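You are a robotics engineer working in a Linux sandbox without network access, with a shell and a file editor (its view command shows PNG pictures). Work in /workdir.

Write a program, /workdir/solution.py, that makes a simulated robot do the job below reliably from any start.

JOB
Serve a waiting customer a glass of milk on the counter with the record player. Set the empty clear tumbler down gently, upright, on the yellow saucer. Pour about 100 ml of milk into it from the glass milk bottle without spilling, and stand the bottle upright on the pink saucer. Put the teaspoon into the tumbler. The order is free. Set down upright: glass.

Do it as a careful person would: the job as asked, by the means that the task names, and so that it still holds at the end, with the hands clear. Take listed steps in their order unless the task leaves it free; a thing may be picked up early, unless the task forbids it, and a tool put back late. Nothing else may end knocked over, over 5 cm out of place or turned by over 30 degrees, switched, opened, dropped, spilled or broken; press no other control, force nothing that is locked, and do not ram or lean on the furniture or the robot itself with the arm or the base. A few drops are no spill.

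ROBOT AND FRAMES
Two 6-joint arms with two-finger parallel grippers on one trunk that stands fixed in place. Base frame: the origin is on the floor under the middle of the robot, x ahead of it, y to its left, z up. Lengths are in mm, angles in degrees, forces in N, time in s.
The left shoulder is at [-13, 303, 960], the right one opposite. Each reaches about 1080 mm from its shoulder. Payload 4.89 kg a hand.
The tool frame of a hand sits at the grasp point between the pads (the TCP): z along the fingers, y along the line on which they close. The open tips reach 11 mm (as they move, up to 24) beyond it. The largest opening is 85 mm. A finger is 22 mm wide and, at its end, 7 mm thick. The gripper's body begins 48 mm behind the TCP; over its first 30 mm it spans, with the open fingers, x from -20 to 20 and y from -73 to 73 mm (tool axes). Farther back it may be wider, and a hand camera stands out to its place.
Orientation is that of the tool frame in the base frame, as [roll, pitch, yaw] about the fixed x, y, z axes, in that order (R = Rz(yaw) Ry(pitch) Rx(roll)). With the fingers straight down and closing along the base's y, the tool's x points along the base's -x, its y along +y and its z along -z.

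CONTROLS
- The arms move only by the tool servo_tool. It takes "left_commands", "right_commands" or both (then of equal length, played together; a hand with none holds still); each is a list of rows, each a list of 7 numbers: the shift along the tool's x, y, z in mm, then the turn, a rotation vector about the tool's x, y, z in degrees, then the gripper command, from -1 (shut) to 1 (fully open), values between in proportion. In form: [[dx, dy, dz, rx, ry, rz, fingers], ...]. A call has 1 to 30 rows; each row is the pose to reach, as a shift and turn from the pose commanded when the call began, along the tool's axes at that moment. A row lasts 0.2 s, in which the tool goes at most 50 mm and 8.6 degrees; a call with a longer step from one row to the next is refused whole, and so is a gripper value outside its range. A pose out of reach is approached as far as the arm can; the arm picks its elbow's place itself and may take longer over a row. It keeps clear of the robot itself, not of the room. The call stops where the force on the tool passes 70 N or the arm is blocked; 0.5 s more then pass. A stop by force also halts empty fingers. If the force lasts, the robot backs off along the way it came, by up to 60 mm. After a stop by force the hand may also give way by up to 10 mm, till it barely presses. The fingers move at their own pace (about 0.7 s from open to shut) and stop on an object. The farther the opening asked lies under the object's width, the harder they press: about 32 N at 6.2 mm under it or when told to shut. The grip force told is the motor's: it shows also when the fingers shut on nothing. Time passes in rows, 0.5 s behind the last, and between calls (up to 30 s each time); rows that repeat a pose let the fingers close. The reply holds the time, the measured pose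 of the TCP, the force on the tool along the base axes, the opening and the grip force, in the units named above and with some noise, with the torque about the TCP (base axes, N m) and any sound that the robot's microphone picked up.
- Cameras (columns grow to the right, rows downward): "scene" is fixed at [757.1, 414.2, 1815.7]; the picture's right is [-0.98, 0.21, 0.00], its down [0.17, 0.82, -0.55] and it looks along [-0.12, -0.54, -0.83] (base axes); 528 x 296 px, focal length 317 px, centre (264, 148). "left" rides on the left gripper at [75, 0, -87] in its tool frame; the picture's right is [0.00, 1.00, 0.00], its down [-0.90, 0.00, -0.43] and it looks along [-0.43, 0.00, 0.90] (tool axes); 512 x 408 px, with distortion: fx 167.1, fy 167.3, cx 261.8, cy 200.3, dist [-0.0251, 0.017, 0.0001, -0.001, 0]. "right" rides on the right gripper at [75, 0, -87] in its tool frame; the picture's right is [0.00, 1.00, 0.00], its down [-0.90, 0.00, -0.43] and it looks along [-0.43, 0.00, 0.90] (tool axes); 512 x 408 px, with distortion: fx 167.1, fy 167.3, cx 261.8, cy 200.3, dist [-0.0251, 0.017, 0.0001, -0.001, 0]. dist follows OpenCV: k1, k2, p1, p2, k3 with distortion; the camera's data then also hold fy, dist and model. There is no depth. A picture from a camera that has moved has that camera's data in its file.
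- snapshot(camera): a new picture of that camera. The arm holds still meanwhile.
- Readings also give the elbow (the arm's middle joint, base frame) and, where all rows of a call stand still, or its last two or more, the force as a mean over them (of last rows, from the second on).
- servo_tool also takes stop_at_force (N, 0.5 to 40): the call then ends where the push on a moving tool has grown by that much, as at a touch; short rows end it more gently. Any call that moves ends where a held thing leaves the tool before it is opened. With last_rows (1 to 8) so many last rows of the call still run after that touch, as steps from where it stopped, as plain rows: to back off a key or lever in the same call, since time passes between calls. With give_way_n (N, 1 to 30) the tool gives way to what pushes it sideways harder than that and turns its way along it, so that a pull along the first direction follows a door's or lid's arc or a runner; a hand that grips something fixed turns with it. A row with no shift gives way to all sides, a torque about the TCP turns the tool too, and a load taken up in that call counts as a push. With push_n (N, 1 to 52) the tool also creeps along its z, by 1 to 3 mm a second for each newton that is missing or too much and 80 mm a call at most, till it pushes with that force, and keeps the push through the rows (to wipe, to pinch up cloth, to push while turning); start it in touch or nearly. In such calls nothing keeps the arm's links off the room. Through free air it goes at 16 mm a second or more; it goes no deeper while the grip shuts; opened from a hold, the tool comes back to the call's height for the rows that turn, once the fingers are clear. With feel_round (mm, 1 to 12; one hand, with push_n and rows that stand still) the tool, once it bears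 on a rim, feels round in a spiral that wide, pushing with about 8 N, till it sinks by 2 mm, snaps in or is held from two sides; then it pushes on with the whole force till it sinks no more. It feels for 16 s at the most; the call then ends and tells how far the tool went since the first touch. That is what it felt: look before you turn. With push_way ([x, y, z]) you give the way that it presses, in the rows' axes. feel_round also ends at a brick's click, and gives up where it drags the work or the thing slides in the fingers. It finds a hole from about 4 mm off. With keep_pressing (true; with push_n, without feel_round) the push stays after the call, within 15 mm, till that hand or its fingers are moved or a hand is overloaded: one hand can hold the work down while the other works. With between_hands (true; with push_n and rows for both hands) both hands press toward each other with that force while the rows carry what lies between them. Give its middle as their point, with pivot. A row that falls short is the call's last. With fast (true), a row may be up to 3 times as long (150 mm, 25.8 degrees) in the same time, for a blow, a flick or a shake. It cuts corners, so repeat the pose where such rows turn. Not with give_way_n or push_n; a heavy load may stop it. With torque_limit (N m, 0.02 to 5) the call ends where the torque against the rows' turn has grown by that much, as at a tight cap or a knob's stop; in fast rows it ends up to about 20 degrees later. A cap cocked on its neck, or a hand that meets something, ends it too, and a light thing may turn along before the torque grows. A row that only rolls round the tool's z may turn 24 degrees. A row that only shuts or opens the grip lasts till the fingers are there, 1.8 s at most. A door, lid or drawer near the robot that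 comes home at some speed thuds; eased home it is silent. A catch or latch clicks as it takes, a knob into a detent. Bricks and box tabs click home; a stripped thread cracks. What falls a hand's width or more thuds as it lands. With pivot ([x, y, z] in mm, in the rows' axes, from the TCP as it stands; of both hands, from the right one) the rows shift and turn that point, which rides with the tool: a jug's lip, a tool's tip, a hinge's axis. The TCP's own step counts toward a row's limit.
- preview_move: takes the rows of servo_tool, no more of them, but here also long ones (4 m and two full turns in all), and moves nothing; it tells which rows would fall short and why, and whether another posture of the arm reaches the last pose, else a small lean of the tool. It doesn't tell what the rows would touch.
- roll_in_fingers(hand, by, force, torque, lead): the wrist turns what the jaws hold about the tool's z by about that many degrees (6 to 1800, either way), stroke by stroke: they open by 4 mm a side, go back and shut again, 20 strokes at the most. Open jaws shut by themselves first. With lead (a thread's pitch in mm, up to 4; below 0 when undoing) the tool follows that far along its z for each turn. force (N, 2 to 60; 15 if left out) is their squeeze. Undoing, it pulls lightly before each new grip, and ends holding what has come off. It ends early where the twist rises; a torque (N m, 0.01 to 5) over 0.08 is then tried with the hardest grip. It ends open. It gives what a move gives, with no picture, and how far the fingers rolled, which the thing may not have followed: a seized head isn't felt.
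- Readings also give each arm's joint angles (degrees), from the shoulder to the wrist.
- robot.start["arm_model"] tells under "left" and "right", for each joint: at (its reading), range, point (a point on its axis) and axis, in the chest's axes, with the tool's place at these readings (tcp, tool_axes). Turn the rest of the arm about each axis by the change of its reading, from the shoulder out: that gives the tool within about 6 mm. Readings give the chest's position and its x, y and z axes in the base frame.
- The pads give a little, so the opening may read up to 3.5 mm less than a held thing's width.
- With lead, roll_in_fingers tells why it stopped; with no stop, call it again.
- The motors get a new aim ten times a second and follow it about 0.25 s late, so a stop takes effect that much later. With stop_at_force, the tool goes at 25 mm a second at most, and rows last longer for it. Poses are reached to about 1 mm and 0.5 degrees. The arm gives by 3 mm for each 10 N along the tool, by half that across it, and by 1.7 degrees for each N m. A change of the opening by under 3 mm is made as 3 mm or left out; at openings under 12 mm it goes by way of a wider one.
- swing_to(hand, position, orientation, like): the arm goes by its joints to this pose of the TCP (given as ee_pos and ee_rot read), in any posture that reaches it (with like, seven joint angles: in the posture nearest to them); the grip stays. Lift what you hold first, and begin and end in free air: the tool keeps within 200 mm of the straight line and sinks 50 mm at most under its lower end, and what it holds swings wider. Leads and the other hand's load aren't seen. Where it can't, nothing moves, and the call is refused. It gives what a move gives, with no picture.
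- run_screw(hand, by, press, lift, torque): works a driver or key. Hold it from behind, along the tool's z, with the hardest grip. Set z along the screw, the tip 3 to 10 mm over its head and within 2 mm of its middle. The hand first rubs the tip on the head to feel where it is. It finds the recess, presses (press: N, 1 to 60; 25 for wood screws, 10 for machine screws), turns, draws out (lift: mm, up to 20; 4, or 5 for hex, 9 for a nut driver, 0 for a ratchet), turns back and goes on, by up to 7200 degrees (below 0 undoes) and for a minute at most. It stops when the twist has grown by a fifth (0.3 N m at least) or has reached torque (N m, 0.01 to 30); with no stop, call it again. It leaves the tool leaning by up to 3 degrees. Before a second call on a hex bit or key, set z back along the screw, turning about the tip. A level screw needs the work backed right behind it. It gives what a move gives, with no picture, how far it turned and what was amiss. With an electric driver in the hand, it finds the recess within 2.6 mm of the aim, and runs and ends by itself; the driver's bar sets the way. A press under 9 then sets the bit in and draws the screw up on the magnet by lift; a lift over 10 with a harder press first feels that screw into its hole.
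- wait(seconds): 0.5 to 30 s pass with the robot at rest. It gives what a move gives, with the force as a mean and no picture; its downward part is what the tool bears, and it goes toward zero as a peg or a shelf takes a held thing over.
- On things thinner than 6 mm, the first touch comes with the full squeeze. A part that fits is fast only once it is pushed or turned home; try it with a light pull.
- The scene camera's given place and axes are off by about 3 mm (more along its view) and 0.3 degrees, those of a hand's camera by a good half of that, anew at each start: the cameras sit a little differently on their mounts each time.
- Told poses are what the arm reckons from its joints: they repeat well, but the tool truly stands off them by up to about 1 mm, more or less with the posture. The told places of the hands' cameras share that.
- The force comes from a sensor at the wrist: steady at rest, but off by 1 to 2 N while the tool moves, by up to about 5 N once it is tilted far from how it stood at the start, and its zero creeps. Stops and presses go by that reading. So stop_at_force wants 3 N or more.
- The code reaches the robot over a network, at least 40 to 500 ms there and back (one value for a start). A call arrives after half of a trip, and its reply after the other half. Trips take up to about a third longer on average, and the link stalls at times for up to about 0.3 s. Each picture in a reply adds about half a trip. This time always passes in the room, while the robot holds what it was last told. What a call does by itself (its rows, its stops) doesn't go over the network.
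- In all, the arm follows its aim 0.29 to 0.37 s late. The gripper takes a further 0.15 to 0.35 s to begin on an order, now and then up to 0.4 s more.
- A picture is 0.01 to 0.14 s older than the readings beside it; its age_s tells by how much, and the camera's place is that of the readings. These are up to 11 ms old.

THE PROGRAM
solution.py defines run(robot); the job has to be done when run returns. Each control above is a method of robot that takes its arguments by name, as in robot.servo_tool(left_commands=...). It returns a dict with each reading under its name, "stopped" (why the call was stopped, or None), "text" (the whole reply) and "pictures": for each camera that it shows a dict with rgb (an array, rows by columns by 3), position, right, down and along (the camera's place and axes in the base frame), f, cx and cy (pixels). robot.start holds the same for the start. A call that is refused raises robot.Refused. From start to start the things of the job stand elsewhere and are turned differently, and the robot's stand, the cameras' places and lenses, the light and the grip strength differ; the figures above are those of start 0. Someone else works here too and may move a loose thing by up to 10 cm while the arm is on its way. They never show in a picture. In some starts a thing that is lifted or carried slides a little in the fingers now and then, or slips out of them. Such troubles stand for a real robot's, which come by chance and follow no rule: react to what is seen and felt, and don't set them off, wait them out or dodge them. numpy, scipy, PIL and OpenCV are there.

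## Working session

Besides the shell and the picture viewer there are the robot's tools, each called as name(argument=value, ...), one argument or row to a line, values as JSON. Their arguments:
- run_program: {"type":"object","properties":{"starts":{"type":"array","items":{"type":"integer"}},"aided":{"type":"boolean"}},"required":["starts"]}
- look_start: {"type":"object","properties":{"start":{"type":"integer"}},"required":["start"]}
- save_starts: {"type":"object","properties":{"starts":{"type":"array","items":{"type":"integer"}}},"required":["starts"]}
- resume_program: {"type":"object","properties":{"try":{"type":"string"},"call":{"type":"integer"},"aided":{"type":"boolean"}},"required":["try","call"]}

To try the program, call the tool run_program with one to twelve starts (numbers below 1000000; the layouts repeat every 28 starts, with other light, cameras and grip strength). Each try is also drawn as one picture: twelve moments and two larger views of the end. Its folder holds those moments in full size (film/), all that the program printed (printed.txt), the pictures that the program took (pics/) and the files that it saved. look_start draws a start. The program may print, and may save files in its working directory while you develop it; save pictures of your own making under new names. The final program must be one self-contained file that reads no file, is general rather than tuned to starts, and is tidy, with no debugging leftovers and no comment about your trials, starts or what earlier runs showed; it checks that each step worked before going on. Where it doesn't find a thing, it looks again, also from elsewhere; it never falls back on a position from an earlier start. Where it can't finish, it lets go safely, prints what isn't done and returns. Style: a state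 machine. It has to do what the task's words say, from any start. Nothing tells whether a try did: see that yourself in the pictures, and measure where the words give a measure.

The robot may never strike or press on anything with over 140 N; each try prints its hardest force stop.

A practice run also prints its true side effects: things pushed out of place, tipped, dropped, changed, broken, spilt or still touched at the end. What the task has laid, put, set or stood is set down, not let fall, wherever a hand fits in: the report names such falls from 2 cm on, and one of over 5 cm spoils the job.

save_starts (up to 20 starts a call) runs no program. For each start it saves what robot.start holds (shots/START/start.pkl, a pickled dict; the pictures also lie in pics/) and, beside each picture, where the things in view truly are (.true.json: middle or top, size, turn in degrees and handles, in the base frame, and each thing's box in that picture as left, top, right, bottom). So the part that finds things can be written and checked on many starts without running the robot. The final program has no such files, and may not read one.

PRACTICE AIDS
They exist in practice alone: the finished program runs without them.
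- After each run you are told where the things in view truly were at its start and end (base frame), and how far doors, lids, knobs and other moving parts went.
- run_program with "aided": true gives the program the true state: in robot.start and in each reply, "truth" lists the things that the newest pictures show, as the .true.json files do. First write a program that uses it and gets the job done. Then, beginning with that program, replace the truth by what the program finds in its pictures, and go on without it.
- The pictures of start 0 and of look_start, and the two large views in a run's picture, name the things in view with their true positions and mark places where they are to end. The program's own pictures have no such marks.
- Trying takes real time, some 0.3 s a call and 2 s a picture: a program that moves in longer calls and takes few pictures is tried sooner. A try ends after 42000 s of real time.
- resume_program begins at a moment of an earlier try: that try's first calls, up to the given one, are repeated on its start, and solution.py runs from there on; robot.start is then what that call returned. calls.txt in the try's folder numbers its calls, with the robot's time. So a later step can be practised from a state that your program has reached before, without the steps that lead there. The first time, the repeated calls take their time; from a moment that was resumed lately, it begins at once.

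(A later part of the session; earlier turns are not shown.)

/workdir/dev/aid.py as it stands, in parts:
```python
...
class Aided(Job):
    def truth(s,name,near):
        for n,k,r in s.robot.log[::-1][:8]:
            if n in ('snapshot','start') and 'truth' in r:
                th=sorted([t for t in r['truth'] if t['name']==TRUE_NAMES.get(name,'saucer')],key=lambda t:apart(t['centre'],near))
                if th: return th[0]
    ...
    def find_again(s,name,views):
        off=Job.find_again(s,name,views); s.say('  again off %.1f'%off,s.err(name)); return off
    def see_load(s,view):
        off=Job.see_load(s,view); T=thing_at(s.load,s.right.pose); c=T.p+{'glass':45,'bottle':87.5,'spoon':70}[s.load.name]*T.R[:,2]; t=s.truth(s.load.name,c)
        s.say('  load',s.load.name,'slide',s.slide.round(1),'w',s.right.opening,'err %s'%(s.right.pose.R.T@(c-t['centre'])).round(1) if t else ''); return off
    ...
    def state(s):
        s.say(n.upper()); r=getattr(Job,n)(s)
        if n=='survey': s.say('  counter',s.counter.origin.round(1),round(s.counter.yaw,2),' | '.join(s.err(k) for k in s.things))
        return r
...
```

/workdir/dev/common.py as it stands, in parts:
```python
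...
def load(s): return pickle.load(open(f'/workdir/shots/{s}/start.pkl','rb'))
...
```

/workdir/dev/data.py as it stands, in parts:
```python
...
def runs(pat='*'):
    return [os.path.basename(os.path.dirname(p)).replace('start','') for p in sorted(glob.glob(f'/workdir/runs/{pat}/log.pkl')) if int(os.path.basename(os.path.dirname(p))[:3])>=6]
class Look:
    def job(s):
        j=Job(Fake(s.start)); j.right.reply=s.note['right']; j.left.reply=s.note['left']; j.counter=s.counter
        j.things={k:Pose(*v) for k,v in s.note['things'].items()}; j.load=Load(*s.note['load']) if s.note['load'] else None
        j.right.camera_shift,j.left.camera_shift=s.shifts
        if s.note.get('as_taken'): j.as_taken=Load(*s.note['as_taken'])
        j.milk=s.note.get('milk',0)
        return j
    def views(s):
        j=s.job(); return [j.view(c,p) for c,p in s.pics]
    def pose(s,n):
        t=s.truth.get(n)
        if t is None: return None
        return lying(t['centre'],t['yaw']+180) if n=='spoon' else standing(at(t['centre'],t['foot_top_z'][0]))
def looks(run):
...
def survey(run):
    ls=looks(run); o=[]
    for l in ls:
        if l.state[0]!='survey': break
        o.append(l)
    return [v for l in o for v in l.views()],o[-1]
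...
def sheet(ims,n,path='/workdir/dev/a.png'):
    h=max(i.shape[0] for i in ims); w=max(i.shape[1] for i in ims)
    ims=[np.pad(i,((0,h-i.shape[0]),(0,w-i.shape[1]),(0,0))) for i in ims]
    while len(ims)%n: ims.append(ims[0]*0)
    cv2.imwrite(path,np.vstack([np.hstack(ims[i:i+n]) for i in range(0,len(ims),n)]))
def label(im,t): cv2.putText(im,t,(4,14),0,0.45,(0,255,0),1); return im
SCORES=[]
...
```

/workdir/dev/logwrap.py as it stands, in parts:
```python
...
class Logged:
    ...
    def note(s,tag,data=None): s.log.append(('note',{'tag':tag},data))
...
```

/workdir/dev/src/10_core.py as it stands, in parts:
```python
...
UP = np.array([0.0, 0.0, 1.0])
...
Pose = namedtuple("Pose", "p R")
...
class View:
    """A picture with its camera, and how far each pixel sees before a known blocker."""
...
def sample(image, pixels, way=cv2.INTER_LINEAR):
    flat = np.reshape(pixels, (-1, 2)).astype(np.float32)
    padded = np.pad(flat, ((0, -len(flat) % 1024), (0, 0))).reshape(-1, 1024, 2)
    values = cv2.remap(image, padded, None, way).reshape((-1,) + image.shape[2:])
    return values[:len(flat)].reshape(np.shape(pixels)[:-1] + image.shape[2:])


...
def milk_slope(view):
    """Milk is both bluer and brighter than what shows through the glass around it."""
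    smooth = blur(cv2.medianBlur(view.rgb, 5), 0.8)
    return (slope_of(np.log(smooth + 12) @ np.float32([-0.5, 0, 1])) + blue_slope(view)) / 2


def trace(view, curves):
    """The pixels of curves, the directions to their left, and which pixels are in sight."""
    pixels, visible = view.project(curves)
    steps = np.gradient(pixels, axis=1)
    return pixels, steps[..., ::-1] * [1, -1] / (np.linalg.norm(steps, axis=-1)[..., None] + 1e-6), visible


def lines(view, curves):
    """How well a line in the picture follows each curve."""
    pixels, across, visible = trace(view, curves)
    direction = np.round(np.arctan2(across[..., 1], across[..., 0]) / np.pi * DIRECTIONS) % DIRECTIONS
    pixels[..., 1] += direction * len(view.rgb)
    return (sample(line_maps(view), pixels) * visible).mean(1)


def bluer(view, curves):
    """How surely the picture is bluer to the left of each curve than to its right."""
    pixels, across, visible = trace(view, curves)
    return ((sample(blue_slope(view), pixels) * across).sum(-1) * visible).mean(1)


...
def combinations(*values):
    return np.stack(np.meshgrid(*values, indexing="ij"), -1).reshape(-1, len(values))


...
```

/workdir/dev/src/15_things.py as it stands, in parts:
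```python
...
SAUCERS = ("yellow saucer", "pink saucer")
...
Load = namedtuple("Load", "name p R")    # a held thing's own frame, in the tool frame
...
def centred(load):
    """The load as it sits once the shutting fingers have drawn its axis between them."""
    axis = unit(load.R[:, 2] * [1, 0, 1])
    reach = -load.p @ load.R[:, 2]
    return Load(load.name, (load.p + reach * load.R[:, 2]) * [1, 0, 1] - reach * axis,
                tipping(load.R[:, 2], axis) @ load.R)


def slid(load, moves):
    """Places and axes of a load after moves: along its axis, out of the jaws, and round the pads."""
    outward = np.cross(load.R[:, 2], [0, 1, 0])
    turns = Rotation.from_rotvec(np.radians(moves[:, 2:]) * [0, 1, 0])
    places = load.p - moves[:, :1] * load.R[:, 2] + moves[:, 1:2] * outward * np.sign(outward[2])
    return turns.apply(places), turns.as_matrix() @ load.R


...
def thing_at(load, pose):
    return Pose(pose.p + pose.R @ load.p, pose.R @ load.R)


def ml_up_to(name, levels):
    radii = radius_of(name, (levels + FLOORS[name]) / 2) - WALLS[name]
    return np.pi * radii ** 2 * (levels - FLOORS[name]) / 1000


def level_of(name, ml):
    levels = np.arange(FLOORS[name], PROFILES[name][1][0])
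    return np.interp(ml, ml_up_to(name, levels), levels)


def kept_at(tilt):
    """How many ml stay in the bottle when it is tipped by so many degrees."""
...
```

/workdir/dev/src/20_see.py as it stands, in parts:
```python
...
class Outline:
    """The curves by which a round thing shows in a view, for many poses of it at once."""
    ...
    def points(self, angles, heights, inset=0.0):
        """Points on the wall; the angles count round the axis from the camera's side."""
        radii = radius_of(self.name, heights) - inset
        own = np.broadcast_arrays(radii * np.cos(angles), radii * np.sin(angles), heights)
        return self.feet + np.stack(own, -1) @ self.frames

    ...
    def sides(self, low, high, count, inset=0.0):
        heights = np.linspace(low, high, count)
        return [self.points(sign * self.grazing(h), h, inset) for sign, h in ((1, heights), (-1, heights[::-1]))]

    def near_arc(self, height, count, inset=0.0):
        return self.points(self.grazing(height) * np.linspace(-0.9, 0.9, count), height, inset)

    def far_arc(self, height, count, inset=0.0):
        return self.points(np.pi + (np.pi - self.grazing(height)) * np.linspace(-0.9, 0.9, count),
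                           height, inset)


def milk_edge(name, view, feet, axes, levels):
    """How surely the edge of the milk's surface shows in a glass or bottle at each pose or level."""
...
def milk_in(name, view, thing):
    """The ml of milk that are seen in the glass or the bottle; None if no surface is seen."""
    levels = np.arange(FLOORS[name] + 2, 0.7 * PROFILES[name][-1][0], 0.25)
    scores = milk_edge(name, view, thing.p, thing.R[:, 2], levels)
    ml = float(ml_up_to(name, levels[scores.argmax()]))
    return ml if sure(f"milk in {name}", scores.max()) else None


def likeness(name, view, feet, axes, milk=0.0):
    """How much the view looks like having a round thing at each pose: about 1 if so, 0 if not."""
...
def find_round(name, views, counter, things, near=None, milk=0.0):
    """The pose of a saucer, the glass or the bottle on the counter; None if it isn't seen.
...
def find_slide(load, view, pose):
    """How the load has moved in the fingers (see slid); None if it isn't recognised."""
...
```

```bash
cd /workdir/dev; export OMP_NUM_THREADS=1 OPENBLAS_NUM_THREADS=1; cat > t_hough.py <<'E'
from data import *
np.set_printoptions(precision=2,suppress=True,linewidth=220)
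def edge(view,glass,ml,least):
    levels=level_of('glass',ml); shape=Outline('glass',view,np.tile(glass.p,(len(levels),1)),UP)
    px,ac,vis=trace(view,shape.points(np.linspace(-3.1,3.1,64),levels[:,None],2.0))
    e=(sample(milk_slope(view),px)*ac).sum(-1)*vis
    return e.sum(1)/np.maximum(vis.sum(1),least)
totals=np.arange(0,520,1.0)
for run in sys.argv[1:]:
    ls=looks(run); tl=[l for l in ls if l.state[0] in('_tip','tip')]; j=tl[1].job(); g=j.things['glass']; tr=tl[0].pose('glass')
    vs=[l.views()[0] for l in tl[1:-2]]; tilts=[np.degrees(np.arccos(thing_at(j.load,l.job().right.pose).R[2,2])) for l in tl[1:-2]]
    fin=milk_in('glass',ls[-1].views()[0],tr)
    print(run,'viewpoint total %.0f'%(fin+kept_at(tilts[-1])),'final',fin,'tilts',np.round(tilts[:3],2),np.round(tilts[-5:],2))
    for G in (g,tr):
      for least in (40,):
        ev=0*totals; A=[];B=[]
        for v,t in zip(vs,tilts):
            am=totals-kept_at(t); ev=.75*ev+np.where((am>20)&(am<180),edge(v,G,am,least),0)
            A.append(totals[ev.argmax()]); B.append(ev.max())
        print('  ',' '.join('%4.0f'%a for a in A)); print('  ',' '.join('%4.2f'%a for a in B))
E
python t_hough.py 011_6 011_9 011_10 011_11 011_12 011_22
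```

```text
011_6 viewpoint total 257 final 101.8846524715345 tilts [77.41 77.83 78.21] [85.32 85.78 85.78 85.78 85.78]
    344  345  337  332  326  295  283  279  267  251  256  252  251  251  244  245  243  245  248  248  256
   0.04 0.09 0.11 0.08 0.08 0.13 0.23 0.27 0.27 0.31 0.50 0.58 0.65 0.56 0.74 0.86 0.90 0.91 0.86 0.78 0.76
    348  348  337  336  348  297  278  278  273  251  255  254  251  247  246  247  245  247  249  257  259
   0.05 0.09 0.12 0.09 0.05 0.08 0.21 0.27 0.32 0.37 0.52 0.58 0.68 0.68 0.85 0.96 0.98 1.00 0.89 0.83 0.95
011_9 viewpoint total 279 final 112.57868507513854 tilts [76.67 77.13 78.15] [84.9  85.37 85.13 85.13 85.13]
    379  380  357  357  354  334  335  391  389  293  287  287  272  270  271  276  276  279  278  278  281
   0.17 0.25 0.31 0.35 0.41 0.39 0.46 0.45 0.44 0.50 0.56 0.59 0.69 0.67 0.73 0.84 0.85 0.85 0.91 0.96 0.96
    446  428    0    0    0  291  312  287  287  268  287  268  268  265  266  268  270  270  272  275  277
   0.02 0.00 0.00 0.00 0.00 0.04 0.11 0.14 0.16 0.30 0.38 0.43 0.59 0.55 0.70 0.81 0.81 0.81 0.83 0.97 0.94
011_10 viewpoint total 257 final 131.21595436898977 tilts [78.53 78.53 79.66] [86.81 87.6  87.6  87.6  87.6 ]
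    421  414  287  276  281  320  280  248  247  249  248  250  249  248  247  246  247  247  246  246  246  259
   0.01 0.02 0.03 0.03 0.10 0.13 0.15 0.26 0.37 0.38 0.50 0.58 0.68 0.82 0.95 0.99 1.02 1.02 1.11 0.94 0.81 0.87
    419  308  286  279  279  286  278  247  247  247  248  248  248  247  245  245  245  246  244  244  245  257
   0.00 0.00 0.03 0.03 0.10 0.13 0.16 0.27 0.37 0.39 0.52 0.60 0.72 0.85 0.98 1.02 1.05 1.06 1.16 0.99 0.84 0.93
011_11 viewpoint total 318 final 101.8846524715345 tilts [73.76 74.43 74.43] [81.66 82.19 82.29 82.29 82.29]
    435  433  424  421  416  392  392  359  351  359  329  326  328  316  315  313  312  313  315  315  315
   0.13 0.18 0.22 0.23 0.25 0.29 0.31 0.41 0.40 0.40 0.42 0.52 0.64 0.82 0.85 0.82 0.89 0.95 0.87 0.89 0.86
    513  513  496  495  494  359  358  359  361  351  320  318  320  315  311  306  306  310  313  323  325
   0.05 0.04 0.04 0.04 0.06 0.12 0.19 0.35 0.33 0.32 0.48 0.54 0.58 0.67 0.70 0.76 0.86 0.88 0.88 0.95 1.07
011_12 viewpoint total 282 final 115.65811970345703 tilts [76.53 76.92 77.92] [84.72 85.14 85.14 85.12 85.12]
    459  459  457  361  360  457  287  314  313  277  267  267  267  267  266  265  270  270  271  273  280
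   0.05 0.07 0.08 0.09 0.12 0.07 0.14 0.21 0.27 0.34 0.42 0.63 0.76 0.76 0.86 0.68 0.78 0.92 0.98 0.87 0.96
    500  458  456  472  453  448  446  432  301  278  277  274  273  273  265  259  258  270  271  273  280
   0.11 0.16 0.23 0.22 0.24 0.24 0.21 0.24 0.31 0.40 0.46 0.59 0.72 0.67 0.74 0.79 0.77 0.99 1.08 1.01 1.14
011_22 viewpoint total 315 final 118.74824592118134 tilts [75.04 75.36 75.65] [82.72 83.41 83.41 83.41 83.41]
    401  416  416  393  392  346  347  372  319  319  319  319  308  303  303  310  307  307  307  312  314
   0.06 0.10 0.13 0.12 0.11 0.17 0.19 0.22 0.28 0.31 0.32 0.42 0.40 0.48 0.52 0.64 0.66 0.75 0.83 0.82 0.78
    514    0  519  519  519  343  344  472  316  316  299  315  300  300  300  303  302  302  305  310  312
   0.01 0.00 0.04 0.03 0.02 0.08 0.09 0.13 0.22 0.21 0.26 0.31 0.38 0.51 0.55 0.58 0.64 0.71 0.75 0.76 0.76
```

```bash
cd /workdir/dev; export OMP_NUM_THREADS=1 OPENBLAS_NUM_THREADS=1; cat > t24.py <<'E'
from data import *
from scipy.signal import find_peaks
np.set_printoptions(precision=2,suppress=True,linewidth=220)
ims=[]
for run in runs('01*'):
    ls=looks(run); fl=[l for l in ls if l.state[0]=='face_glass']
    if not fl: continue
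    l=fl[0]; j=l.job(); v=l.views()[0]; j.see_load(v); T=thing_at(j.load,j.right.pose)
    levels=np.arange(7,123,.25); s=milk_edge('bottle',v,T.p,T.R[:,2],levels); pk=find_peaks(s,distance=24)[0]; pk=pk[np.argsort(-s[pk])][:3]
    out=[(int(ml_up_to('bottle',levels[k])),round(float(s[k]),2)) for k in pk]
    ll=[x for x in ls if x.state[0]=='find_again' or x.state[0]=='line_up' and 'take_bottle' in x.state and x.i<l.i][-1]
    v2=ll.views()[0]; j2=ll.job(); j2.find_again('bottle',[v2]); B=j2.things['bottle']; s2=milk_edge('bottle',v2,B.p,B.R[:,2],levels); pk=find_peaks(s2,distance=24)[0]; pk=pk[np.argsort(-s2[pk])][:3]
    sv,L=survey(run); B0=L.pose('bottle'); s3=sum(milk_edge('bottle',x,B0.p,UP,levels) for x in sv)/np.sqrt(len(sv)); pk3=find_peaks(s3,distance=24)[0]; pk3=pk3[np.argsort(-s3[pk3])][:2]
    print(run,out,'| line_up',[(int(ml_up_to('bottle',levels[k])),round(float(s2[k]),2)) for k in pk],'| survey',[(int(ml_up_to('bottle',levels[k])),round(float(s3[k]),2)) for k in pk3])
    if len(ims)<6: ims.append(label(vis(v),run)); ims.append(vis(v2))
sheet(ims,4)
E
python t24.py
```

```text
010_10 [(217, 0.35), (503, 0.16), (350, 0.15)] | line_up [(246, 0.48), (329, 0.2), (424, 0.2)] | survey [(250, 1.0), (508, 0.52)]
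010_18 [(278, 0.31), (337, 0.14), (366, 0.13)] | line_up [(269, 0.5), (389, 0.2), (333, 0.17)] | survey [(279, 1.1), (18, 0.5)]
010_22 [(301, 0.44), (336, 0.16), (452, 0.16)] | line_up [(303, 0.48), (368, 0.23), (341, 0.22)] | survey [(313, 1.0), (17, 0.37)]
010_5 [(278, 0.34), (238, 0.13), (476, 0.1)] | line_up [(282, 0.34), (354, 0.27), (396, 0.23)] | survey [(283, 0.81), (368, 0.44)]
010_6 [(236, 0.35), (295, 0.18), (491, 0.16)] | line_up [(235, 0.4), (311, 0.24), (340, 0.2)] | survey [(249, 0.71), (390, 0.36)]
010_7 [(242, 0.27), (349, 0.16), (390, 0.15)] | line_up [(239, 0.52), (320, 0.14), (361, 0.13)] | survey [(251, 1.16), (12, 0.63)]
010_9 [(271, 0.29), (506, 0.15), (476, 0.1)] | line_up [(267, 0.5), (309, 0.2), (455, 0.19)] | survey [(271, 1.12), (497, 0.56)]
011_10 [(225, 0.31), (448, 0.15), (508, 0.14)] | line_up [(244, 0.47), (308, 0.22), (344, 0.18)] | survey [(250, 1.0), (506, 0.51)]
011_11 [(315, 0.38), (342, 0.14), (186, 0.12)] | line_up [(312, 0.42), (450, 0.17), (394, 0.17)] | survey [(329, 1.0), (418, 0.46)]
011_12 [(259, 0.32), (220, 0.17), (355, 0.15)] | line_up [(272, 0.49), (319, 0.25), (199, 0.18)] | survey [(283, 1.08), (205, 0.54)]
011_22 [(294, 0.42), (332, 0.16), (431, 0.15)] | line_up [(301, 0.47), (364, 0.24), (427, 0.2)] | survey [(313, 1.0), (472, 0.38)]
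011_6 [(246, 0.36), (491, 0.17), (336, 0.13)] | line_up [(240, 0.41), (342, 0.24), (293, 0.22)] | survey [(252, 0.72), (12, 0.67)]
011_9 [(265, 0.3), (502, 0.16), (474, 0.11)] | line_up [(266, 0.5), (461, 0.2), (321, 0.19)] | survey [(271, 1.12), (499, 0.57)]
```

View /workdir/dev/a.png

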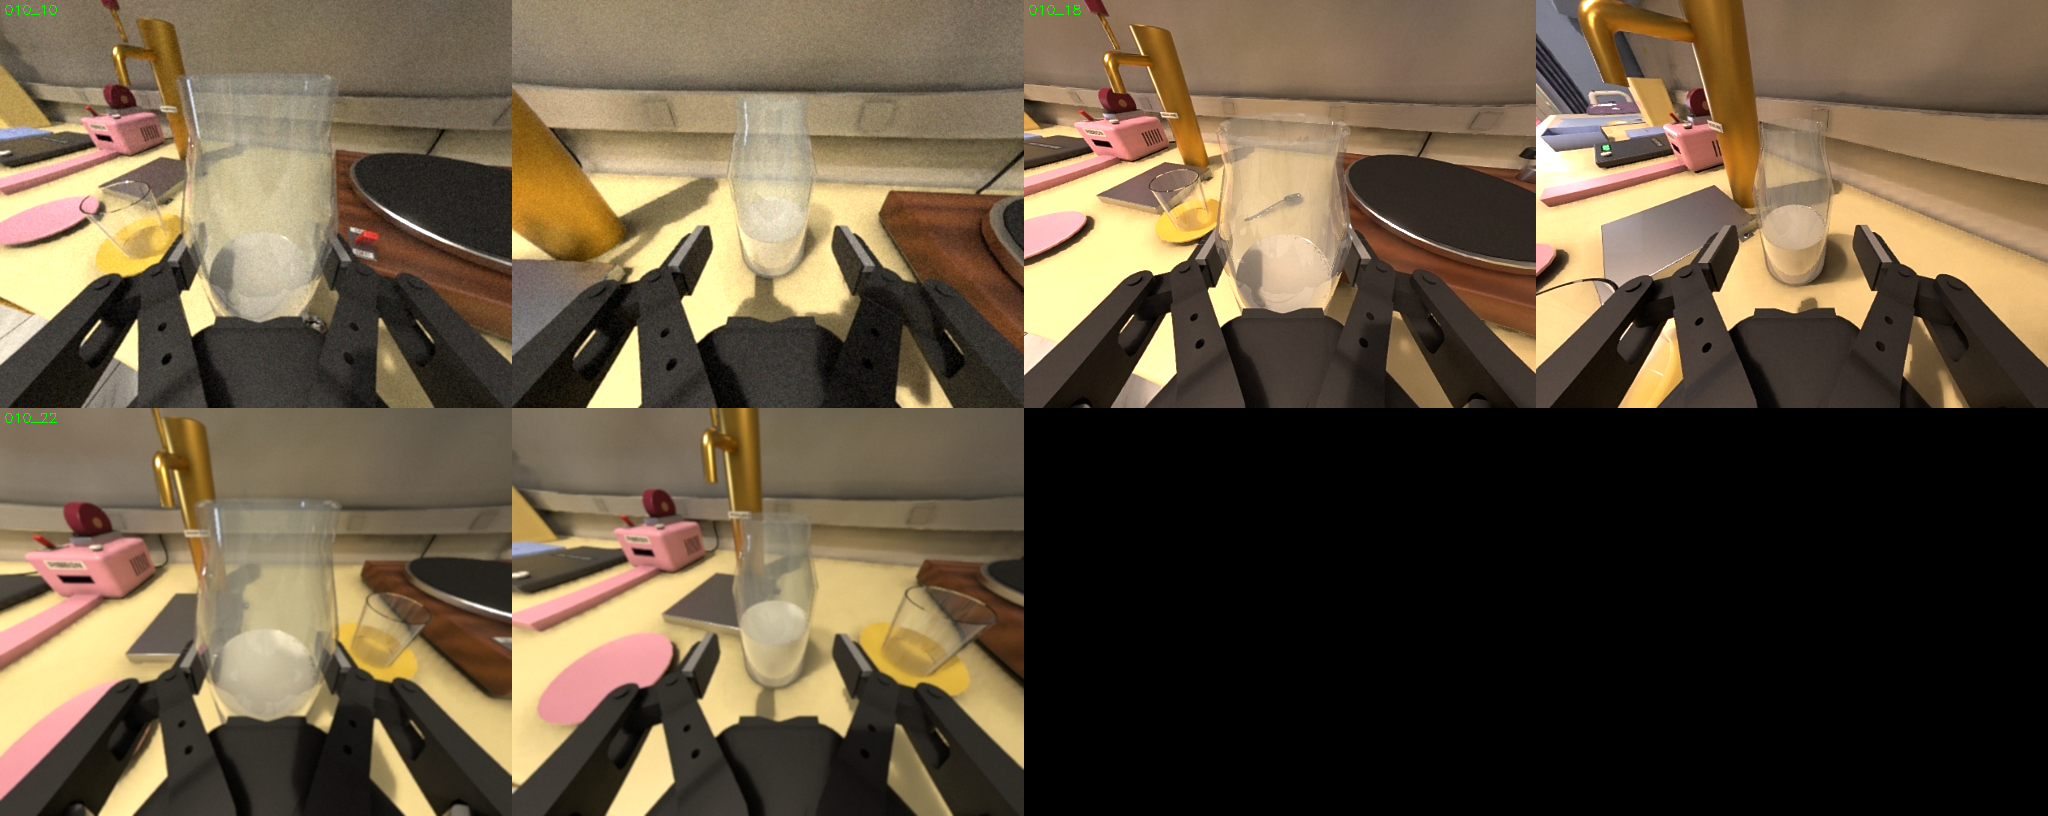

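```bash
cd /workdir/dev; export OMP_NUM_THREADS=1 OPENBLAS_NUM_THREADS=1; cat t_survey.py; cat > t25.py <<'E'
from data import *
from scipy.signal import find_peaks
for run in sorted(runs('009*')+runs('01*'),key=lambda r:int(r.split('_')[1])):
    sv,L=survey(run); B0=L.pose('bottle'); th={n:L.pose(n) for n in SAUCERS}
    B=find_round('bottle',sv,L.counter,th,B0.p); sc=SCORES[-1]
    levels=np.arange(25,118,.25); o=[]
    for X in (B0,B):
        s3=sum(milk_edge('bottle',x,X.p,UP,levels) for x in sv)/np.sqrt(len(sv)); pk3=find_peaks(s3,distance=24)[0]; pk3=pk3[np.argsort(-s3[pk3])][:2]
        o.append([(int(ml_up_to('bottle',levels[k])),round(float(s3[k]),2)) for k in pk3])
    print(run,(B.p-B0.p).round(1),'%.2f'%sc,*o,flush=True)
E
time python t25.py
```

```text
from data import *
np.set_printoptions(precision=1,suppress=True,linewidth=200)
for run in (sys.argv[1:] or runs()):
    views,l=survey(run); c=l.counter; th={}; o=[run.ljust(7)]; t=time.time()
    for name in (*SAUCERS,'bottle','glass'):
        p=find_round(name,views,c,th); th[name]=p; tr=l.pose(name)
        o.append('%s %s %.2f'%(name[0],p and (p.p-tr.p)[:2],SCORES[-1]))
    p=find_spoon(views,c); tr=l.pose('spoon')
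    o.append('s %s %.0f %.2f'%((p.p-tr.p)[:2],(bearing(p.R[:,2])-bearing(tr.R[:,2])+180)%360-180,SCORES[-1]) if p else 's None %.2f'%SCORES[-1])
    print(*o,'%.1fs'%(time.time()-t),sep=' | ',flush=True)
009_5 [ 3.3 -2.1  0. ] 2.24 [(281, 0.8), (497, 0.4)] [(275, 0.8), (357, 0.45)]
010_5 [ 3.1 -3.1  0. ] 2.23 [(283, 0.81), (368, 0.44)] [(277, 0.82), (356, 0.45)]
009_6 [ 5.1 -1.8  0. ] 2.06 [(251, 0.72), (318, 0.45)] [(234, 0.71), (305, 0.44)]
010_6 [ 4.8 -1.9  0. ] 2.03 [(249, 0.71), (390, 0.36)] [(233, 0.71), (292, 0.48)]
011_6 [ 3.8 -1.4  0. ] 2.06 [(252, 0.72), (290, 0.54)] [(241, 0.72), (193, 0.44)]
009_7 [5.8 0.8 0. ] 2.54 [(255, 1.18), (160, 0.52)] [(239, 1.19), (482, 0.47)]
010_7 [5.8 2.2 0. ] 2.48 [(251, 1.16), (178, 0.58)] [(238, 1.16), (478, 0.47)]
009_8 [-0.9  0.4  0. ] 0.89 [(294, 0.27), (402, 0.27)] [(295, 0.27), (404, 0.27)]
010_8 [1.1 1.2 0. ] 0.93 [(405, 0.28), (295, 0.27)] [(396, 0.28), (292, 0.27)]
009_9 [3.5 1.  0. ] 2.73 [(270, 1.12), (490, 0.58)] [(262, 1.13), (484, 0.58)]
010_9 [2.5 0.6 0. ] 2.74 [(271, 1.12), (497, 0.56)] [(263, 1.13), (485, 0.57)]
011_9 [3.  0.6 0. ] 2.72 [(271, 1.12), (187, 0.48)] [(265, 1.14), (491, 0.57)]
009_10 [ 3.4 -0.5  0. ] 2.06 [(257, 1.0), (312, 0.46)] [(237, 0.98), (494, 0.5)]
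010_10 [ 2.  -0.9  0. ] 2.10 [(250, 1.0), (312, 0.46)] [(245, 1.0), (497, 0.5)]
011_10 [ 3.5 -0.5  0. ] 2.11 [(250, 1.0), (312, 0.43)] [(236, 0.99), (497, 0.49)]
011_11 [-0.2 -1.6  0. ] 2.12 [(329, 1.0), (418, 0.46)] [(333, 0.99), (491, 0.45)]Traceback (most recent call last):
  File "/workdir/dev/t25.py", line 5, in <module>
    B=find_round('bottle',sv,L.counter,th,B0.p); sc=SCORES[-1]
  File "<string>", line 106, in find_round
  File "<string>", line 329, in best_of
  File "<string>", line 98, in score
  File "<string>", line 43, in resting
AttributeError: 'NoneType' object has no attribute 'p'

real	0m58.504s
user	0m56.441s
sys	0m1.033s
```

```bash
cd /workdir/dev; export OMP_NUM_THREADS=1 OPENBLAS_NUM_THREADS=1; cat t_held.py; cat > t26.py <<'E'
from data import *
np.set_printoptions(precision=1,suppress=True,linewidth=200)
items=[]
for run in runs('01*'):
    n=0
    for l in looks(run):
        if not l.note['load'] or l.note['load'][0]!='bottle' or l.pics[0][0]!='right': continue
        if l.state[0]=='_tip':
            n+=1
            if n%8!=1: continue
        j=l.job(); v=l.views()[0]; t=l.truth['bottle']; P=j.right.pose
        mv=find_slide(j.as_taken,v,P); A=thing_at(j.as_taken,P)
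        ths=np.arange(-15,15.1,.5); pl,tu=slid(j.as_taken,np.column_stack([0*ths,0*ths,ths])); tl=np.degrees(np.arccos(np.clip((P.R@tu)[:,2,2],-1,1)))
        ok=ths[np.abs(tl-t['tilt'])<=.55]
        c=P.R.T@(np.array(t['centre'])-A.p-87.5*A.R[:,2]); ax=j.as_taken.R[:,2]
        print(run,l.i,l.state[0].ljust(10),'fit',mv,'%.2f'%SCORES[-1],'true slide %.1f out %.1f side %.1f'%(-c@ax,c[2],c[1]),'tilt',t['tilt'],'th',(ok if t['tilt']<20 else ''),flush=True)
E
time python t26.py
```

```text
from data import *
np.set_printoptions(precision=1,suppress=True,linewidth=200)
for run in (sys.argv[1:] or runs()[1:]):
    ls=looks(run); base=None
    for k,l in enumerate(ls):
        j=l.job()
        if not j.load: base=None; continue
        nm=j.load.name
        if base is None or base.name!=nm: base=centred(j.load)
        v=l.views()[0]; P=j.right.pose; t=time.time(); m=find_slide(base,v,P); t=time.time()-t; s=SCORES[-1]
        if m is None: print(run,l.i,l.state[0],nm,'NONE',s); continue
        p,R=slid(base,m[None]); ld=Load(nm,p[0],R[0])
        th=thing_at(ld,P); h={'glass':45,'bottle':87.5,'spoon':70}[nm]; tr=l.truth[nm]
        ex=''
        if nm=='bottle' and l.state[0]=='pour':
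            ex='ml %s true-pose %s'%(np.round(milk_in('bottle',v,th) or 0),np.round(milk_in('bottle',v,standing(np.array(tr['centre'])-87.5*UP)) or 0))
        print(run.ljust(7),'%3d'%l.i,l.state[0][:8].ljust(8),nm.ljust(6),'m',m,'err',P.R.T@(th.p+h*th.R[:,2]-tr['centre']),'tilt %.1f/%s'%(np.degrees(np.arccos(th.R[2,2])),tr['tilt']),'s %.2f  %.1fs'%(s,t),ex,flush=True)
010_10 57 take       fit [-1.8  0.1  1.6] 1.21 true slide 0.0 out -2.0 side -0.7 tilt 0 th [0.  0.5]
010_10 60 face_glass fit [-1.4  1.   2. ] 1.15 true slide -0.0 out -1.7 side -0.2 tilt 1 th [0.  0.5 1.  2.  2.5 3. ]
010_10 63 tip        fit [-0.8 -2.5 -0.1] 1.29 true slide -0.5 out -1.4 side 0.6 tilt 73 th 
010_10 73 pour       fit [-0.6 -1.6 -0.2] 1.21 true slide 0.2 out -1.7 side -0.1 tilt 1 th [0.  0.5 2.  2.5]
010_10 76 put_on     fit [-1.3 -1.2  0.2] 0.88 true slide -0.3 out -2.2 side -0.3 tilt 0 th [0.  0.5]
010_18 53 take       fit [ 1.  -0.8  1.6] 1.31 true slide 0.2 out -1.4 side -0.6 tilt 0 th [-0.5  0.   0.5]
010_18 56 face_glass fit [-0.3 -1.6 -0.3] 1.08 true slide 0.4 out -0.9 side -0.2 tilt 1 th [0.  0.5 1.  2.  2.5 3. ]
010_18 59 tip        fit [1.  0.  1.6] 1.34 true slide 0.4 out -1.7 side 0.5 tilt 69 th 
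010_18 69 pour       fit [ 0.5 -2.5  0.8] 1.00 true slide 0.4 out -1.2 side -0.4 tilt 2 th [-0.5  0.   3.   3.5  4. ]
010_18 72 put_on     fit [0.8 0.6 2.3] 0.95 true slide 0.1 out -1.2 side 0.0 tilt 1 th [-0.5  0.   1.5  2. ]
010_22 56 take       fit [ 0.2 -1.6  0.8] 1.27 true slide -0.5 out -3.2 side 0.3 tilt 0 th [0.  0.5]
010_22 59 face_glass fit [-0.1 -1.2  1.5] 1.22 true slide -0.2 out -3.1 side 0.4 tilt 1 th [-0.5  0.   1.5  2. ]
010_22 62 tip        fit [ 0.6 -1.6  0.7] 1.60 true slide -0.1 out -2.8 side -0.3 tilt 69 th 
010_22 72 pour       fit [ 0.4 -0.9  1.2] 1.14 true slide -0.0 out -2.9 side 0.4 tilt 0 th [0.5 1. ]
010_22 75 put_on     fit [-0.2 -1.1  1.1] 1.00 true slide 0.5 out -2.9 side 0.2 tilt 1 th [0.  0.5 1.  2.  2.5 3. ]
010_5 53 take       fit [18.8 -0.2 -0.7] 1.04 true slide 18.8 out 3.5 side 0.1 tilt 1 th [-1.  -0.5  1.   1.5]
010_5 56 put_back   fit [18.7  0.1 -0.9] 1.00 true slide 18.4 out 3.2 side 0.3 tilt 1 th [-2.  -1.5  0.   0.5]
010_5 94 take       fit [-0.4 -0.6  0.4] 1.37 true slide -0.3 out -1.5 side 0.1 tilt 0 th [-0.5  0.   0.5]
010_5 97 face_glass fit [ 4.3 -0.6  0.9] 1.05 true slide 4.4 out -1.4 side -0.0 tilt 1 th [-1.  -0.5  1.   1.5]
010_5 100 tip        fit [ 4.9 -1.5  2.1] 1.14 true slide 4.6 out -1.6 side -0.5 tilt 69 th 
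010_5 110 pour       fit [ 7.4 -1.6  1.7] 0.91 true slide 7.4 out -2.4 side -0.8 tilt 2 th [-2.  -1.5 -1.   2.   2.5  3. ]
010_5 113 put_on     fit [8.5 0.4 5.5] 0.78 true slide 7.5 out -2.0 side -0.1 tilt 1 th [0.5 1.  2.  2.5 3. ]
010_5 118 put_on     fit [8.6 1.  6.1] 0.88 true slide 7.8 out -2.4 side -0.8 tilt 3 th [2.  2.5 8.  8.5]
010_6 53 take       fit [-1.3  0.9  1.2] 1.42 true slide -0.2 out -2.5 side -0.8 tilt 0 th [0.]
010_6 56 face_glass fit [-1.7 -1.   0.8] 1.18 true slide -0.5 out -2.4 side 0.0 tilt 1 th [0.  0.5 2.  2.5]
010_6 59 tip        fit [-0.7  1.2  2.7] 1.16 true slide -0.7 out -2.9 side -0.6 tilt 72 th 
010_6 69 pour       fit [-1.3 -0.8  0.7] 1.24 true slide -0.4 out -1.9 side -0.3 tilt 1 th [0.  0.5 2.  2.5]
010_6 72 put_on     fit [-2.1  1.1  1.1] 0.97 true slide -0.7 out -3.2 side -0.5 tilt 1 th [-1.  -0.5  0.   1.   1.5  2. ]
010_7 57 take       fit [-1.5 -4.  -0.4] 1.39 true slide 0.2 out -3.4 side -0.1 tilt 0 th [0.  0.5]
010_7 60 face_glass fit [-1.4 -2.5 -0.4] 1.45 true slide -0.3 out -3.5 side -0.6 tilt 1 th [-2.  -1.5  0.   0.5]
010_7 63 tip        fit [-1.4  2.4  3.5] 1.52 true slide -0.3 out -3.4 side -1.5 tilt 71 th 
010_7 73 pour       fit [-0.3 -2.2  0.6] 1.67 true slide 0.7 out -2.4 side 0.0 tilt 2 th [-3.  -2.5  1.   1.5]
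010_7 76 put_on     fit [ 2.8 -2.6  1.4] 1.11 true slide 4.7 out -1.6 side 0.0 tilt 1 th [-1.  -0.5  0.   1.   1.5  2. ]
010_9 53 take       fit [ 0.1  0.8 -2.6] 1.27 true slide 0.2 out -0.9 side 0.8 tilt 0 th [0.  0.5]
010_9 56 face_glass fit [ 1.2 -0.2  0.9] 1.24 true slide 0.1 out -0.1 side 0.8 tilt 3 th [-6.  -5.5  0.   0.5]
010_9 59 tip        fit [ 1.  -0.9  0.2] 1.35 true slide 0.2 out -0.0 side -0.7 tilt 70 th 
010_9 69 pour       fit [ 1.3 -0.6  0.8] 1.32 true slide 0.2 out -0.6 side -0.2 tilt 3 th [-6.  -5.5  0.   0.5]
010_9 72 put_on     fit [ 0.  -1.1 -0.3] 0.99 true slide -0.0 out -1.2 side 0.9 tilt 1 th [-0.5  0.   1.5  2. ]
011_10 53 take       fit [-0.7 -1.6  0.4] 1.23 true slide 0.6 out -2.0 side -0.4 tilt 0 th [-0.5  0.   0.5]
011_10 56 face_glass fit [-1.  -0.2  1.9] 1.25 true slide -0.3 out -2.2 side -0.2 tilt 0 th [0.  0.5]
011_10 59 _tip       fit [-0.4 -3.2 -0.3] 1.21 true slide 0.1 out -2.4 side -0.1 tilt 72 th 
011_10 84 _tip       fit [ 0.3 -1.8  0.8] 1.19 true slide -0.0 out -1.7 side 0.2 tilt 82 th 
011_10 108 _tip       fit [-1.8 -1.1  2.2] 1.14 true slide -0.3 out -2.5 side -0.2 tilt 86 th 
011_10 132 _tip       fit [-1.7  1.8  2.8] 1.15 true slide -0.7 out -1.7 side -0.1 tilt 83 th 
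011_10 136 pour       fit [-0.9 -2.2 -0.4] 1.05 true slide -0.6 out -2.0 side 0.3 tilt 0 th [0.  0.5]
011_11 56 take       fit [ 0.6 -0.4  1. ] 1.33 true slide 0.0 out -1.0 side -1.7 tilt 0 th [0.  0.5]
011_11 59 face_glass fit [ 0.5 -0.4  0.8] 1.26 true slide 0.2 out -0.8 side -1.4 tilt 1 th [-0.5  0.   1.5  2. ]
011_11 62 _tip       fit [-0.6 -0.8  0. ] 1.49 true slide -2.1 out -1.0 side -0.1 tilt 68 th 
011_11 87 _tip       fit [ 0.  -1.   1.2] 1.15 true slide -1.9 out -1.0 side -0.5 tilt 77 th 
011_11 111 _tip       fit [ 0.4 -1.2  1.3] 1.10 true slide -1.7 out -1.0 side -0.2 tilt 81 th 
011_11 136 pour       fit [-0.5 -0.8  0. ] 1.20 true slide 0.1 out -0.9 side -0.8 tilt 1 th [-0.5  0.   0.5  1.5  2.   2.5]
011_12 53 take       fit [-1.7 -2.   0.3] 1.07 true slide -0.3 out -2.8 side -0.1 tilt 0 th [0.]
011_12 56 face_glass fit [-1.5  1.2  0.3] 0.83 true slide -0.9 out -3.9 side -0.2 tilt 0 th [0.  0.5]
011_12 59 _tip       fit [-0.6 -2.1  0.9] 1.27 true slide -0.1 out -3.7 side -0.8 tilt 70 th 
011_12 84 _tip       fit [-0.6 -2.6  0.8] 1.26 true slide -0.7 out -3.3 side -0.4 tilt 80 th 
011_12 108 _tip       fit [-0.2 -2.6  0.6] 1.08 true slide -0.2 out -3.4 side -0.3 tilt 84 th 
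011_12 133 pour       fit [-1.3 -2.2  0.4] 1.02 true slide -0.1 out -3.2 side -0.4 tilt 1 th [-1.  -0.5  1.   1.5]
011_22 56 take       fit [ 0.1 -1.8  1.2] 1.22 true slide -0.5 out -2.9 side -0.1 tilt 0 th [0.]
011_22 59 face_glass fit [0.3 0.  2.3] 1.14 true slide 0.0 out -3.2 side 0.4 tilt 1 th [0.  0.5 2.  2.5]
011_22 62 _tip       fit [-0.4 -4.8 -0.8] 1.49 true slide -0.2 out -3.7 side 0.1 tilt 68 th 
011_22 87 _tip       fit [-0.2 -5.6 -0.8] 1.26 true slide -0.1 out -3.5 side 0.4 tilt 78 th 
011_22 111 _tip       fit [-0.3 -4.8 -0.6] 1.23 true slide 0.5 out -3.8 side -0.4 tilt 82 th 
011_22 136 pour       fit [0.1 0.5 2.5] 1.04 true slide -0.1 out -3.6 side 0.8 tilt 1 th [-0.5  0.   0.5  1.5  2. ]
011_6 57 take       fit [-1.3 -0.2  0.9] 1.34 true slide -0.3 out -1.3 side -0.2 tilt 0 th [0.  0.5]
011_6 60 face_glass fit [11.2 -4.   3. ] 1.06 true slide 11.7 out -1.1 side -0.1 tilt 3 th [-2.5 -2.   3.5  4. ]
011_6 63 _tip       fit [10.9 -4.2  3.3] 0.98 true slide 11.5 out -1.6 side -0.6 tilt 71 th 
011_6 88 _tip       fit [10.7 -4.   3. ] 0.87 true slide 11.2 out -1.5 side -0.3 tilt 81 th 
011_6 112 _tip       fit [ 5.1  0.8 -0.9] 0.91 true slide 11.0 out -1.9 side -0.5 tilt 85 th 
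011_6 137 pour       fit [14.9 -4.9  3.8] 0.99 true slide 15.4 out -0.6 side -0.6 tilt 3 th [-2.  -1.5  4.   4.5]
011_9 53 take       fit [1.  0.5 0.9] 1.55 true slide -0.3 out -0.6 side 0.1 tilt 0 th [0.  0.5]
011_9 56 face_glass fit [ 0.4 -0.9  0.2] 1.27 true slide 0.2 out -0.9 side 0.0 tilt 1 th [0.  0.5 1.  2.  2.5]
011_9 59 face_glass fit [ 0.2 -1.  -0.2] 1.26 true slide 0.8 out 0.1 side 0.5 tilt 0 th [-0.5  0. ]
011_9 62 _tip       fit [ 0.8 -1.4  0.4] 1.40 true slide 0.4 out -0.0 side -1.2 tilt 71 th 
011_9 87 _tip       fit [ 1.4 -0.1  1. ] 1.39 true slide 0.2 out -0.4 side -0.9 tilt 80 th 
011_9 111 _tip       fit [ 0.5 -0.5  0.2] 1.21 true slide 0.5 out -0.3 side -0.7 tilt 84 th 
011_9 136 pour       fit [ 0.4 -0.9 -0.2] 1.19 true slide 0.3 out -0.6 side -0.0 tilt 0 th [-0.5  0. ]
real	1m0.334s
user	0m57.917s
sys	0m1.310s
```

```bash
cd /workdir/dev; export OMP_NUM_THREADS=1 OPENBLAS_NUM_THREADS=1; cat > t27.py <<'E'
from data import *
np.set_printoptions(precision=1,suppress=True,linewidth=200)
items=[]
for run in runs('01*')+runs('008*')+['007_2']:
    n=0; th=0; base=None; level=None
    try: ls=looks(run)
    except Exception as e: print(run,e); continue
    for l in ls:
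        if not l.note['load'] or l.note['load'][0]!='bottle': base=None; continue
        if l.pics[0][0]!='right': continue
        j=l.job(); t=l.truth['bottle']; P=j.right.pose
        if base is None: base=j.as_taken or centred(j.load); th=0
        if t['tilt']>20:
            n+=1
            if n%8!=1: continue
        A=thing_at(base,P); ax=base.R[:,2]
        c=P.R.T@(np.array(t['centre'])-A.p-87.5*A.R[:,2]); sl=-c@ax
        ths=np.arange(-20,20.1,.25); pl,tu=slid(base,np.column_stack([0*ths,0*ths,ths])); tl=np.degrees(np.arccos(np.clip((P.R@tu)[:,2,2],-1,1)))
        if t['tilt']<20: th=ths[np.argmin((tl-t['tilt'])**2/.3+(ths-.25*max(sl,0))**2/4)]
        pl,tu=slid(base,np.array([[0,0,th]])); R=P.R@tu[0]; T=Pose(np.array(t['centre'])-87.5*R[:,2],R)
        items.append((run,l.i,l.state[0],base,P,T,th,sl,l.pics,(j.right.reply,j.left.reply,l.shifts),t['tilt']))
        items[-1]=items[-1][:8]+([ (v.rgb.astype(np.uint8),{k:x for k,x in v.__dict__.items() if k not in('rgb','cache')}) for v in l.views()],t['tilt'])
pickle.dump([tuple(tuple(x) if isinstance(x,(Pose,Load)) else x for x in it) for it in items],open('held_bottle.pkl','wb')); print(len(items))
E
time python t27.py; ls -la held_bottle.pkl
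```

```text
115
-rw-r--r-- 1 agent agent 209175870 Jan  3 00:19 held_bottle.pkl
real	0m8.822s
user	0m6.576s
sys	0m2.161s
```

```bash
cd /workdir/dev; export OMP_NUM_THREADS=1 OPENBLAS_NUM_THREADS=1; cat > t28.py <<'E'
from data import *
np.set_printoptions(precision=2,suppress=True,linewidth=200)
items=pickle.load(open('held_bottle.pkl','rb'))
def mk(x):
    v=View.__new__(View); v.__dict__.update(x[1]); v.rgb=x[0].astype(np.float32); v.cache={}; return v
# per-term scores on a local grid about the truth
S,O,A=np.arange(-8,8.1,1),np.arange(-10,10.1,1),np.arange(-10,10.1,1)
G=combinations(S,O,A); out=[]
for run,i,st,base,P,T,th,sl,vs,tilt in items:
    base=Load(*base); P=Pose(*P); T=Pose(*T); v=mk(vs[0])
    c=P.R.T@(T.p+88*T.R[:,2]-P.p)-(base.p+88*base.R[:,2]); true=np.array([sl,c[2]-sl*np.sin(np.radians(th))*0,th])
    mv=G+[round(sl),0,round(th/2)]
    pl,tu=slid(base,mv); pl=P.p+pl@P.R.T; tu=P.R@tu
    sh=Outline('bottle',v,pl,tu[:,:,2]); terms={}
    def both(n,cs): terms[n+'L']=sum(lines(v,c) for c in cs); terms[n+'B']=sum(bluer(v,c) for c in cs)
    both('low',sh.sides(4,50,8)); both('mid',sh.sides(50,90,8)); both('up',sh.sides(95,117,6)); both('sho',sh.sides(122,158,12)); both('neck',sh.sides(161,174,6))
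    both('lowi',sh.sides(6,50,8,2.5)); both('shoi',sh.sides(122,158,12,3.5)); both('necki',sh.sides(161,174,6,3.3))
    both('lipn',[sh.near_arc(176,15,.5)]); both('lipf',[sh.far_arc(176,15,1)]); both('footf',[sh.far_arc(0,11)])
    if tilt<20:
        lv=np.arange(30,100,.5); s=milk_edge('bottle',v,T.p,T.R[:,2],lv); l0=lv[s.argmax()]
        terms['milk']=np.max([milk_edge('bottle',v,pl,tu[:,:,2],np.full(len(pl),l0+d)) for d in np.arange(-7,7.1,1)],0)
    else: terms['milk']=0*terms['lowL']
    for k,n in ((1,'left'),(2,'scene')):
        terms[n]=likeness('bottle',mk(vs[k]),pl,tu[:,:,2]) if len(vs)>k else 0*terms['lowL']
    foot=(pl-T.p)@P.R; lip=(pl+176*tu[:,:,2]-T.p-176*T.R[:,2])@P.R
    out.append((run,i,st,mv.astype(np.float32),{k:x.astype(np.float32) for k,x in terms.items()},foot.astype(np.float32),lip.astype(np.float32),true))
pickle.dump(out,open('held_terms.pkl','wb'))
E
time python t28.py
cat > t29.py <<'E'
import pickle,numpy as np
np.set_printoptions(precision=2,suppress=True,linewidth=200)
D=pickle.load(open('held_terms.pkl','rb'))
base=dict(upL=.6,shoL=1.2,neckL=1,lipnL=1,lipfL=1,shoiL=.3,neckiL=.5,shoB=.1,neckB=.1,lip=.4)
for d in D: d[4]['lip']=np.maximum(-d[4]['lipnB'],d[4]['lipfB'])
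def ev(w,pr=(.015,.11,.04),c=0,show=False):
    E=[]
    for run,i,st,mv,t,foot,lip,true in D:
        s=sum(x*t[k] for k,x in w.items())-np.log1p(((mv-[0,c,0])/[3,2.5,3])**2)@pr
        k=s.argmax(); E.append([np.hypot(foot[k,0],foot[k,2]),np.hypot(lip[k,0],lip[k,2])])
        if show and E[-1][0]>5: print('    ',run,i,st,mv[k],true,foot[k])
    E=np.array(E); return np.r_[np.sqrt((E**2).mean(0)),E.max(0)]
if __name__=='__main__':
    print('base',ev(base,show=True))
    print('centre',ev(base,c=-2),ev(base,(.015,.11,.1),c=-2),ev(base,(.015,.2,.1),c=-2),ev(base,(.015,.2,.2),c=-2))
    for k in D[0][4]:
        print(k.ljust(7),*[ev({**base,k:base.get(k,0)+x},c=-2) for x in ((.5,1.5) if k[-1]!='B' else (-.2,.3))])
E
python t29.py
```

```text
     010_10 76 put_on [-2.  3.  2.] [-0.3  -2.18  0.25] [3.25 0.25 7.34]
     010_18 72 put_on [1. 1. 3.] [ 0.07 -1.18 -0.25] [ 0.86 -0.03  7.84]
     010_5 110 pour [ 8. -1.  4.] [ 7.4 -2.4  2.5] [0.65 0.79 5.58]
     010_5 113 put_on [8. 2. 7.] [ 7.51 -2.07  2.5 ] [ 3.    0.13 13.  ]
     010_5 118 put_on [ 8. -1.  4.] [ 7.8  -2.38  2.25] [1.13 0.79 5.94]
     010_6 56 face_glass [-1.  1.  2.] [-0.51 -2.37  0.  ] [ 1.78 -0.02  6.12]
     010_6 59 tip [-1.  1.  1.] [-0.67 -2.9   0.  ] [1.35 0.65 5.19]
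     010_6 72 put_on [-2.  1.  1.] [-0.7  -3.16 -0.5 ] [2.47 0.5  6.01]
     011_10 53 take [-1.  2.  3.] [ 0.6  -1.98  0.  ] [3.46 0.4  8.19]
     011_10 132 _tip [-2.  2.  3.] [-0.68 -1.7   0.25] [3.02 0.1  7.31]
     011_22 59 face_glass [0. 0. 2.] [ 0.  -3.2  0. ] [ 1.26 -0.4   6.17]
     011_22 136 pour [0. 0. 2.] [-0.09 -3.61  0.  ] [ 1.24 -0.79  6.59]
     011_6 112 _tip [ 5.  1. -1.] [10.96 -1.92  3.75] [ 5.2   0.46 -3.49]
     008_2 136 put_on [2. 1. 2.] [ 2.5  -1.52  0.25] [ 1.69 -0.09  5.53]
     008_20 54 tip [ 1. -1. -2.] [1.02 1.78 0.  ] [-0.99  0.05 -5.66]
     008_22 59 tip [44. -3.  8.] [46.69 13.12 -0.25] [ 5.83 -6.03  9.91]
     007_2 132 put_on [23. -1.  0.] [16.7   0.34  4.75] [-7.48  0.16 -4.54]
base [ 3.7   2.69 13.34 14.65]
centre [ 3.18  2.16 11.5  14.65] [ 2.92  2.45 10.2  14.03] [ 3.08  2.47  9.2  13.75] [ 2.8   2.18  8.75 12.58]
lowL    [ 3.12  2.15 11.5  14.65] [ 3.74  2.18 13.34 14.65]
lowB    [ 3.19  2.18 11.5  14.65] [ 3.81  2.15 16.02 14.65]
midL    [ 2.99  2.19 11.5  14.65] [ 4.06  2.02 21.12 12.97]
midB    [ 3.21  2.2  11.5  14.65] [ 3.9   2.17 13.34 14.65]
upL     [ 3.15  2.24 11.5  14.65] [ 3.88  2.65 22.29 15.71]
upB     [ 3.91  2.53 11.5  14.65] [ 3.49  2.46 17.02 15.18]
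shoL    [ 3.41  2.53 13.34 14.65] [ 3.82  2.47 13.34 13.79]
shoB    [ 3.1   2.22 11.5  14.65] [ 3.95  2.79 17.41 13.75]
neckL   [ 3.13  2.17 11.5  14.65] [ 3.71  2.69 17.41 14.03]
neckB   [ 3.29  2.41 14.22 16.09] [ 3.35  2.35 11.5  14.65]
lowiL   [ 3.38  2.52 11.5  14.65] [ 3.39  2.54 11.5  14.65]
lowiB   [ 3.05  2.16 11.5  14.65] [ 4.71  2.21 13.34 14.65]
shoiL   [ 3.3   2.51 11.5  14.65] [ 3.48  2.33 11.5  14.65]
shoiB   [ 3.44  2.31 14.22 16.09] [ 3.11  2.43  9.04 13.66]
neckiL  [ 3.09  1.93 11.5  14.65] [ 3.02  1.95 11.5  14.65]
neckiB  [ 3.7   3.03 14.75 14.65] [ 3.34  2.33 11.5  14.65]
lipnL   [ 3.4   2.55 11.5  14.65] [ 3.87  2.56 11.5  14.65]
lipnB   [ 3.44  2.56 11.5  14.65] [ 3.46  2.13 13.76 15.39]
lipfL   [ 2.99  2.15 11.5  14.65] [ 3.42  2.27 16.08 13.66]
lipfB   [ 3.35  2.48  9.42 13.66] [ 3.14  1.94 11.5  14.65]
footfL  [ 3.23  2.17 11.5  14.65] [ 3.52  2.23 11.5  14.65]
footfB  [ 3.27  2.19 11.5  14.65] [ 3.35  2.53 11.5  14.65]
milk    [ 3.14  2.18 11.5  14.65] [ 3.18  2.13 11.5  14.65]
left    [ 3.17  2.16 11.5  14.65] [ 3.03  1.93 11.5  14.65]
scene   [ 3.21  2.16 11.5  14.65] [ 3.38  2.21 11.5  14.65]
lip     [ 3.21  2.26 12.08 15.35] [ 3.56  2.07 12.08 15.35]
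real	1m29.139s
user	1m29.370s
sys	0m1.725s
```

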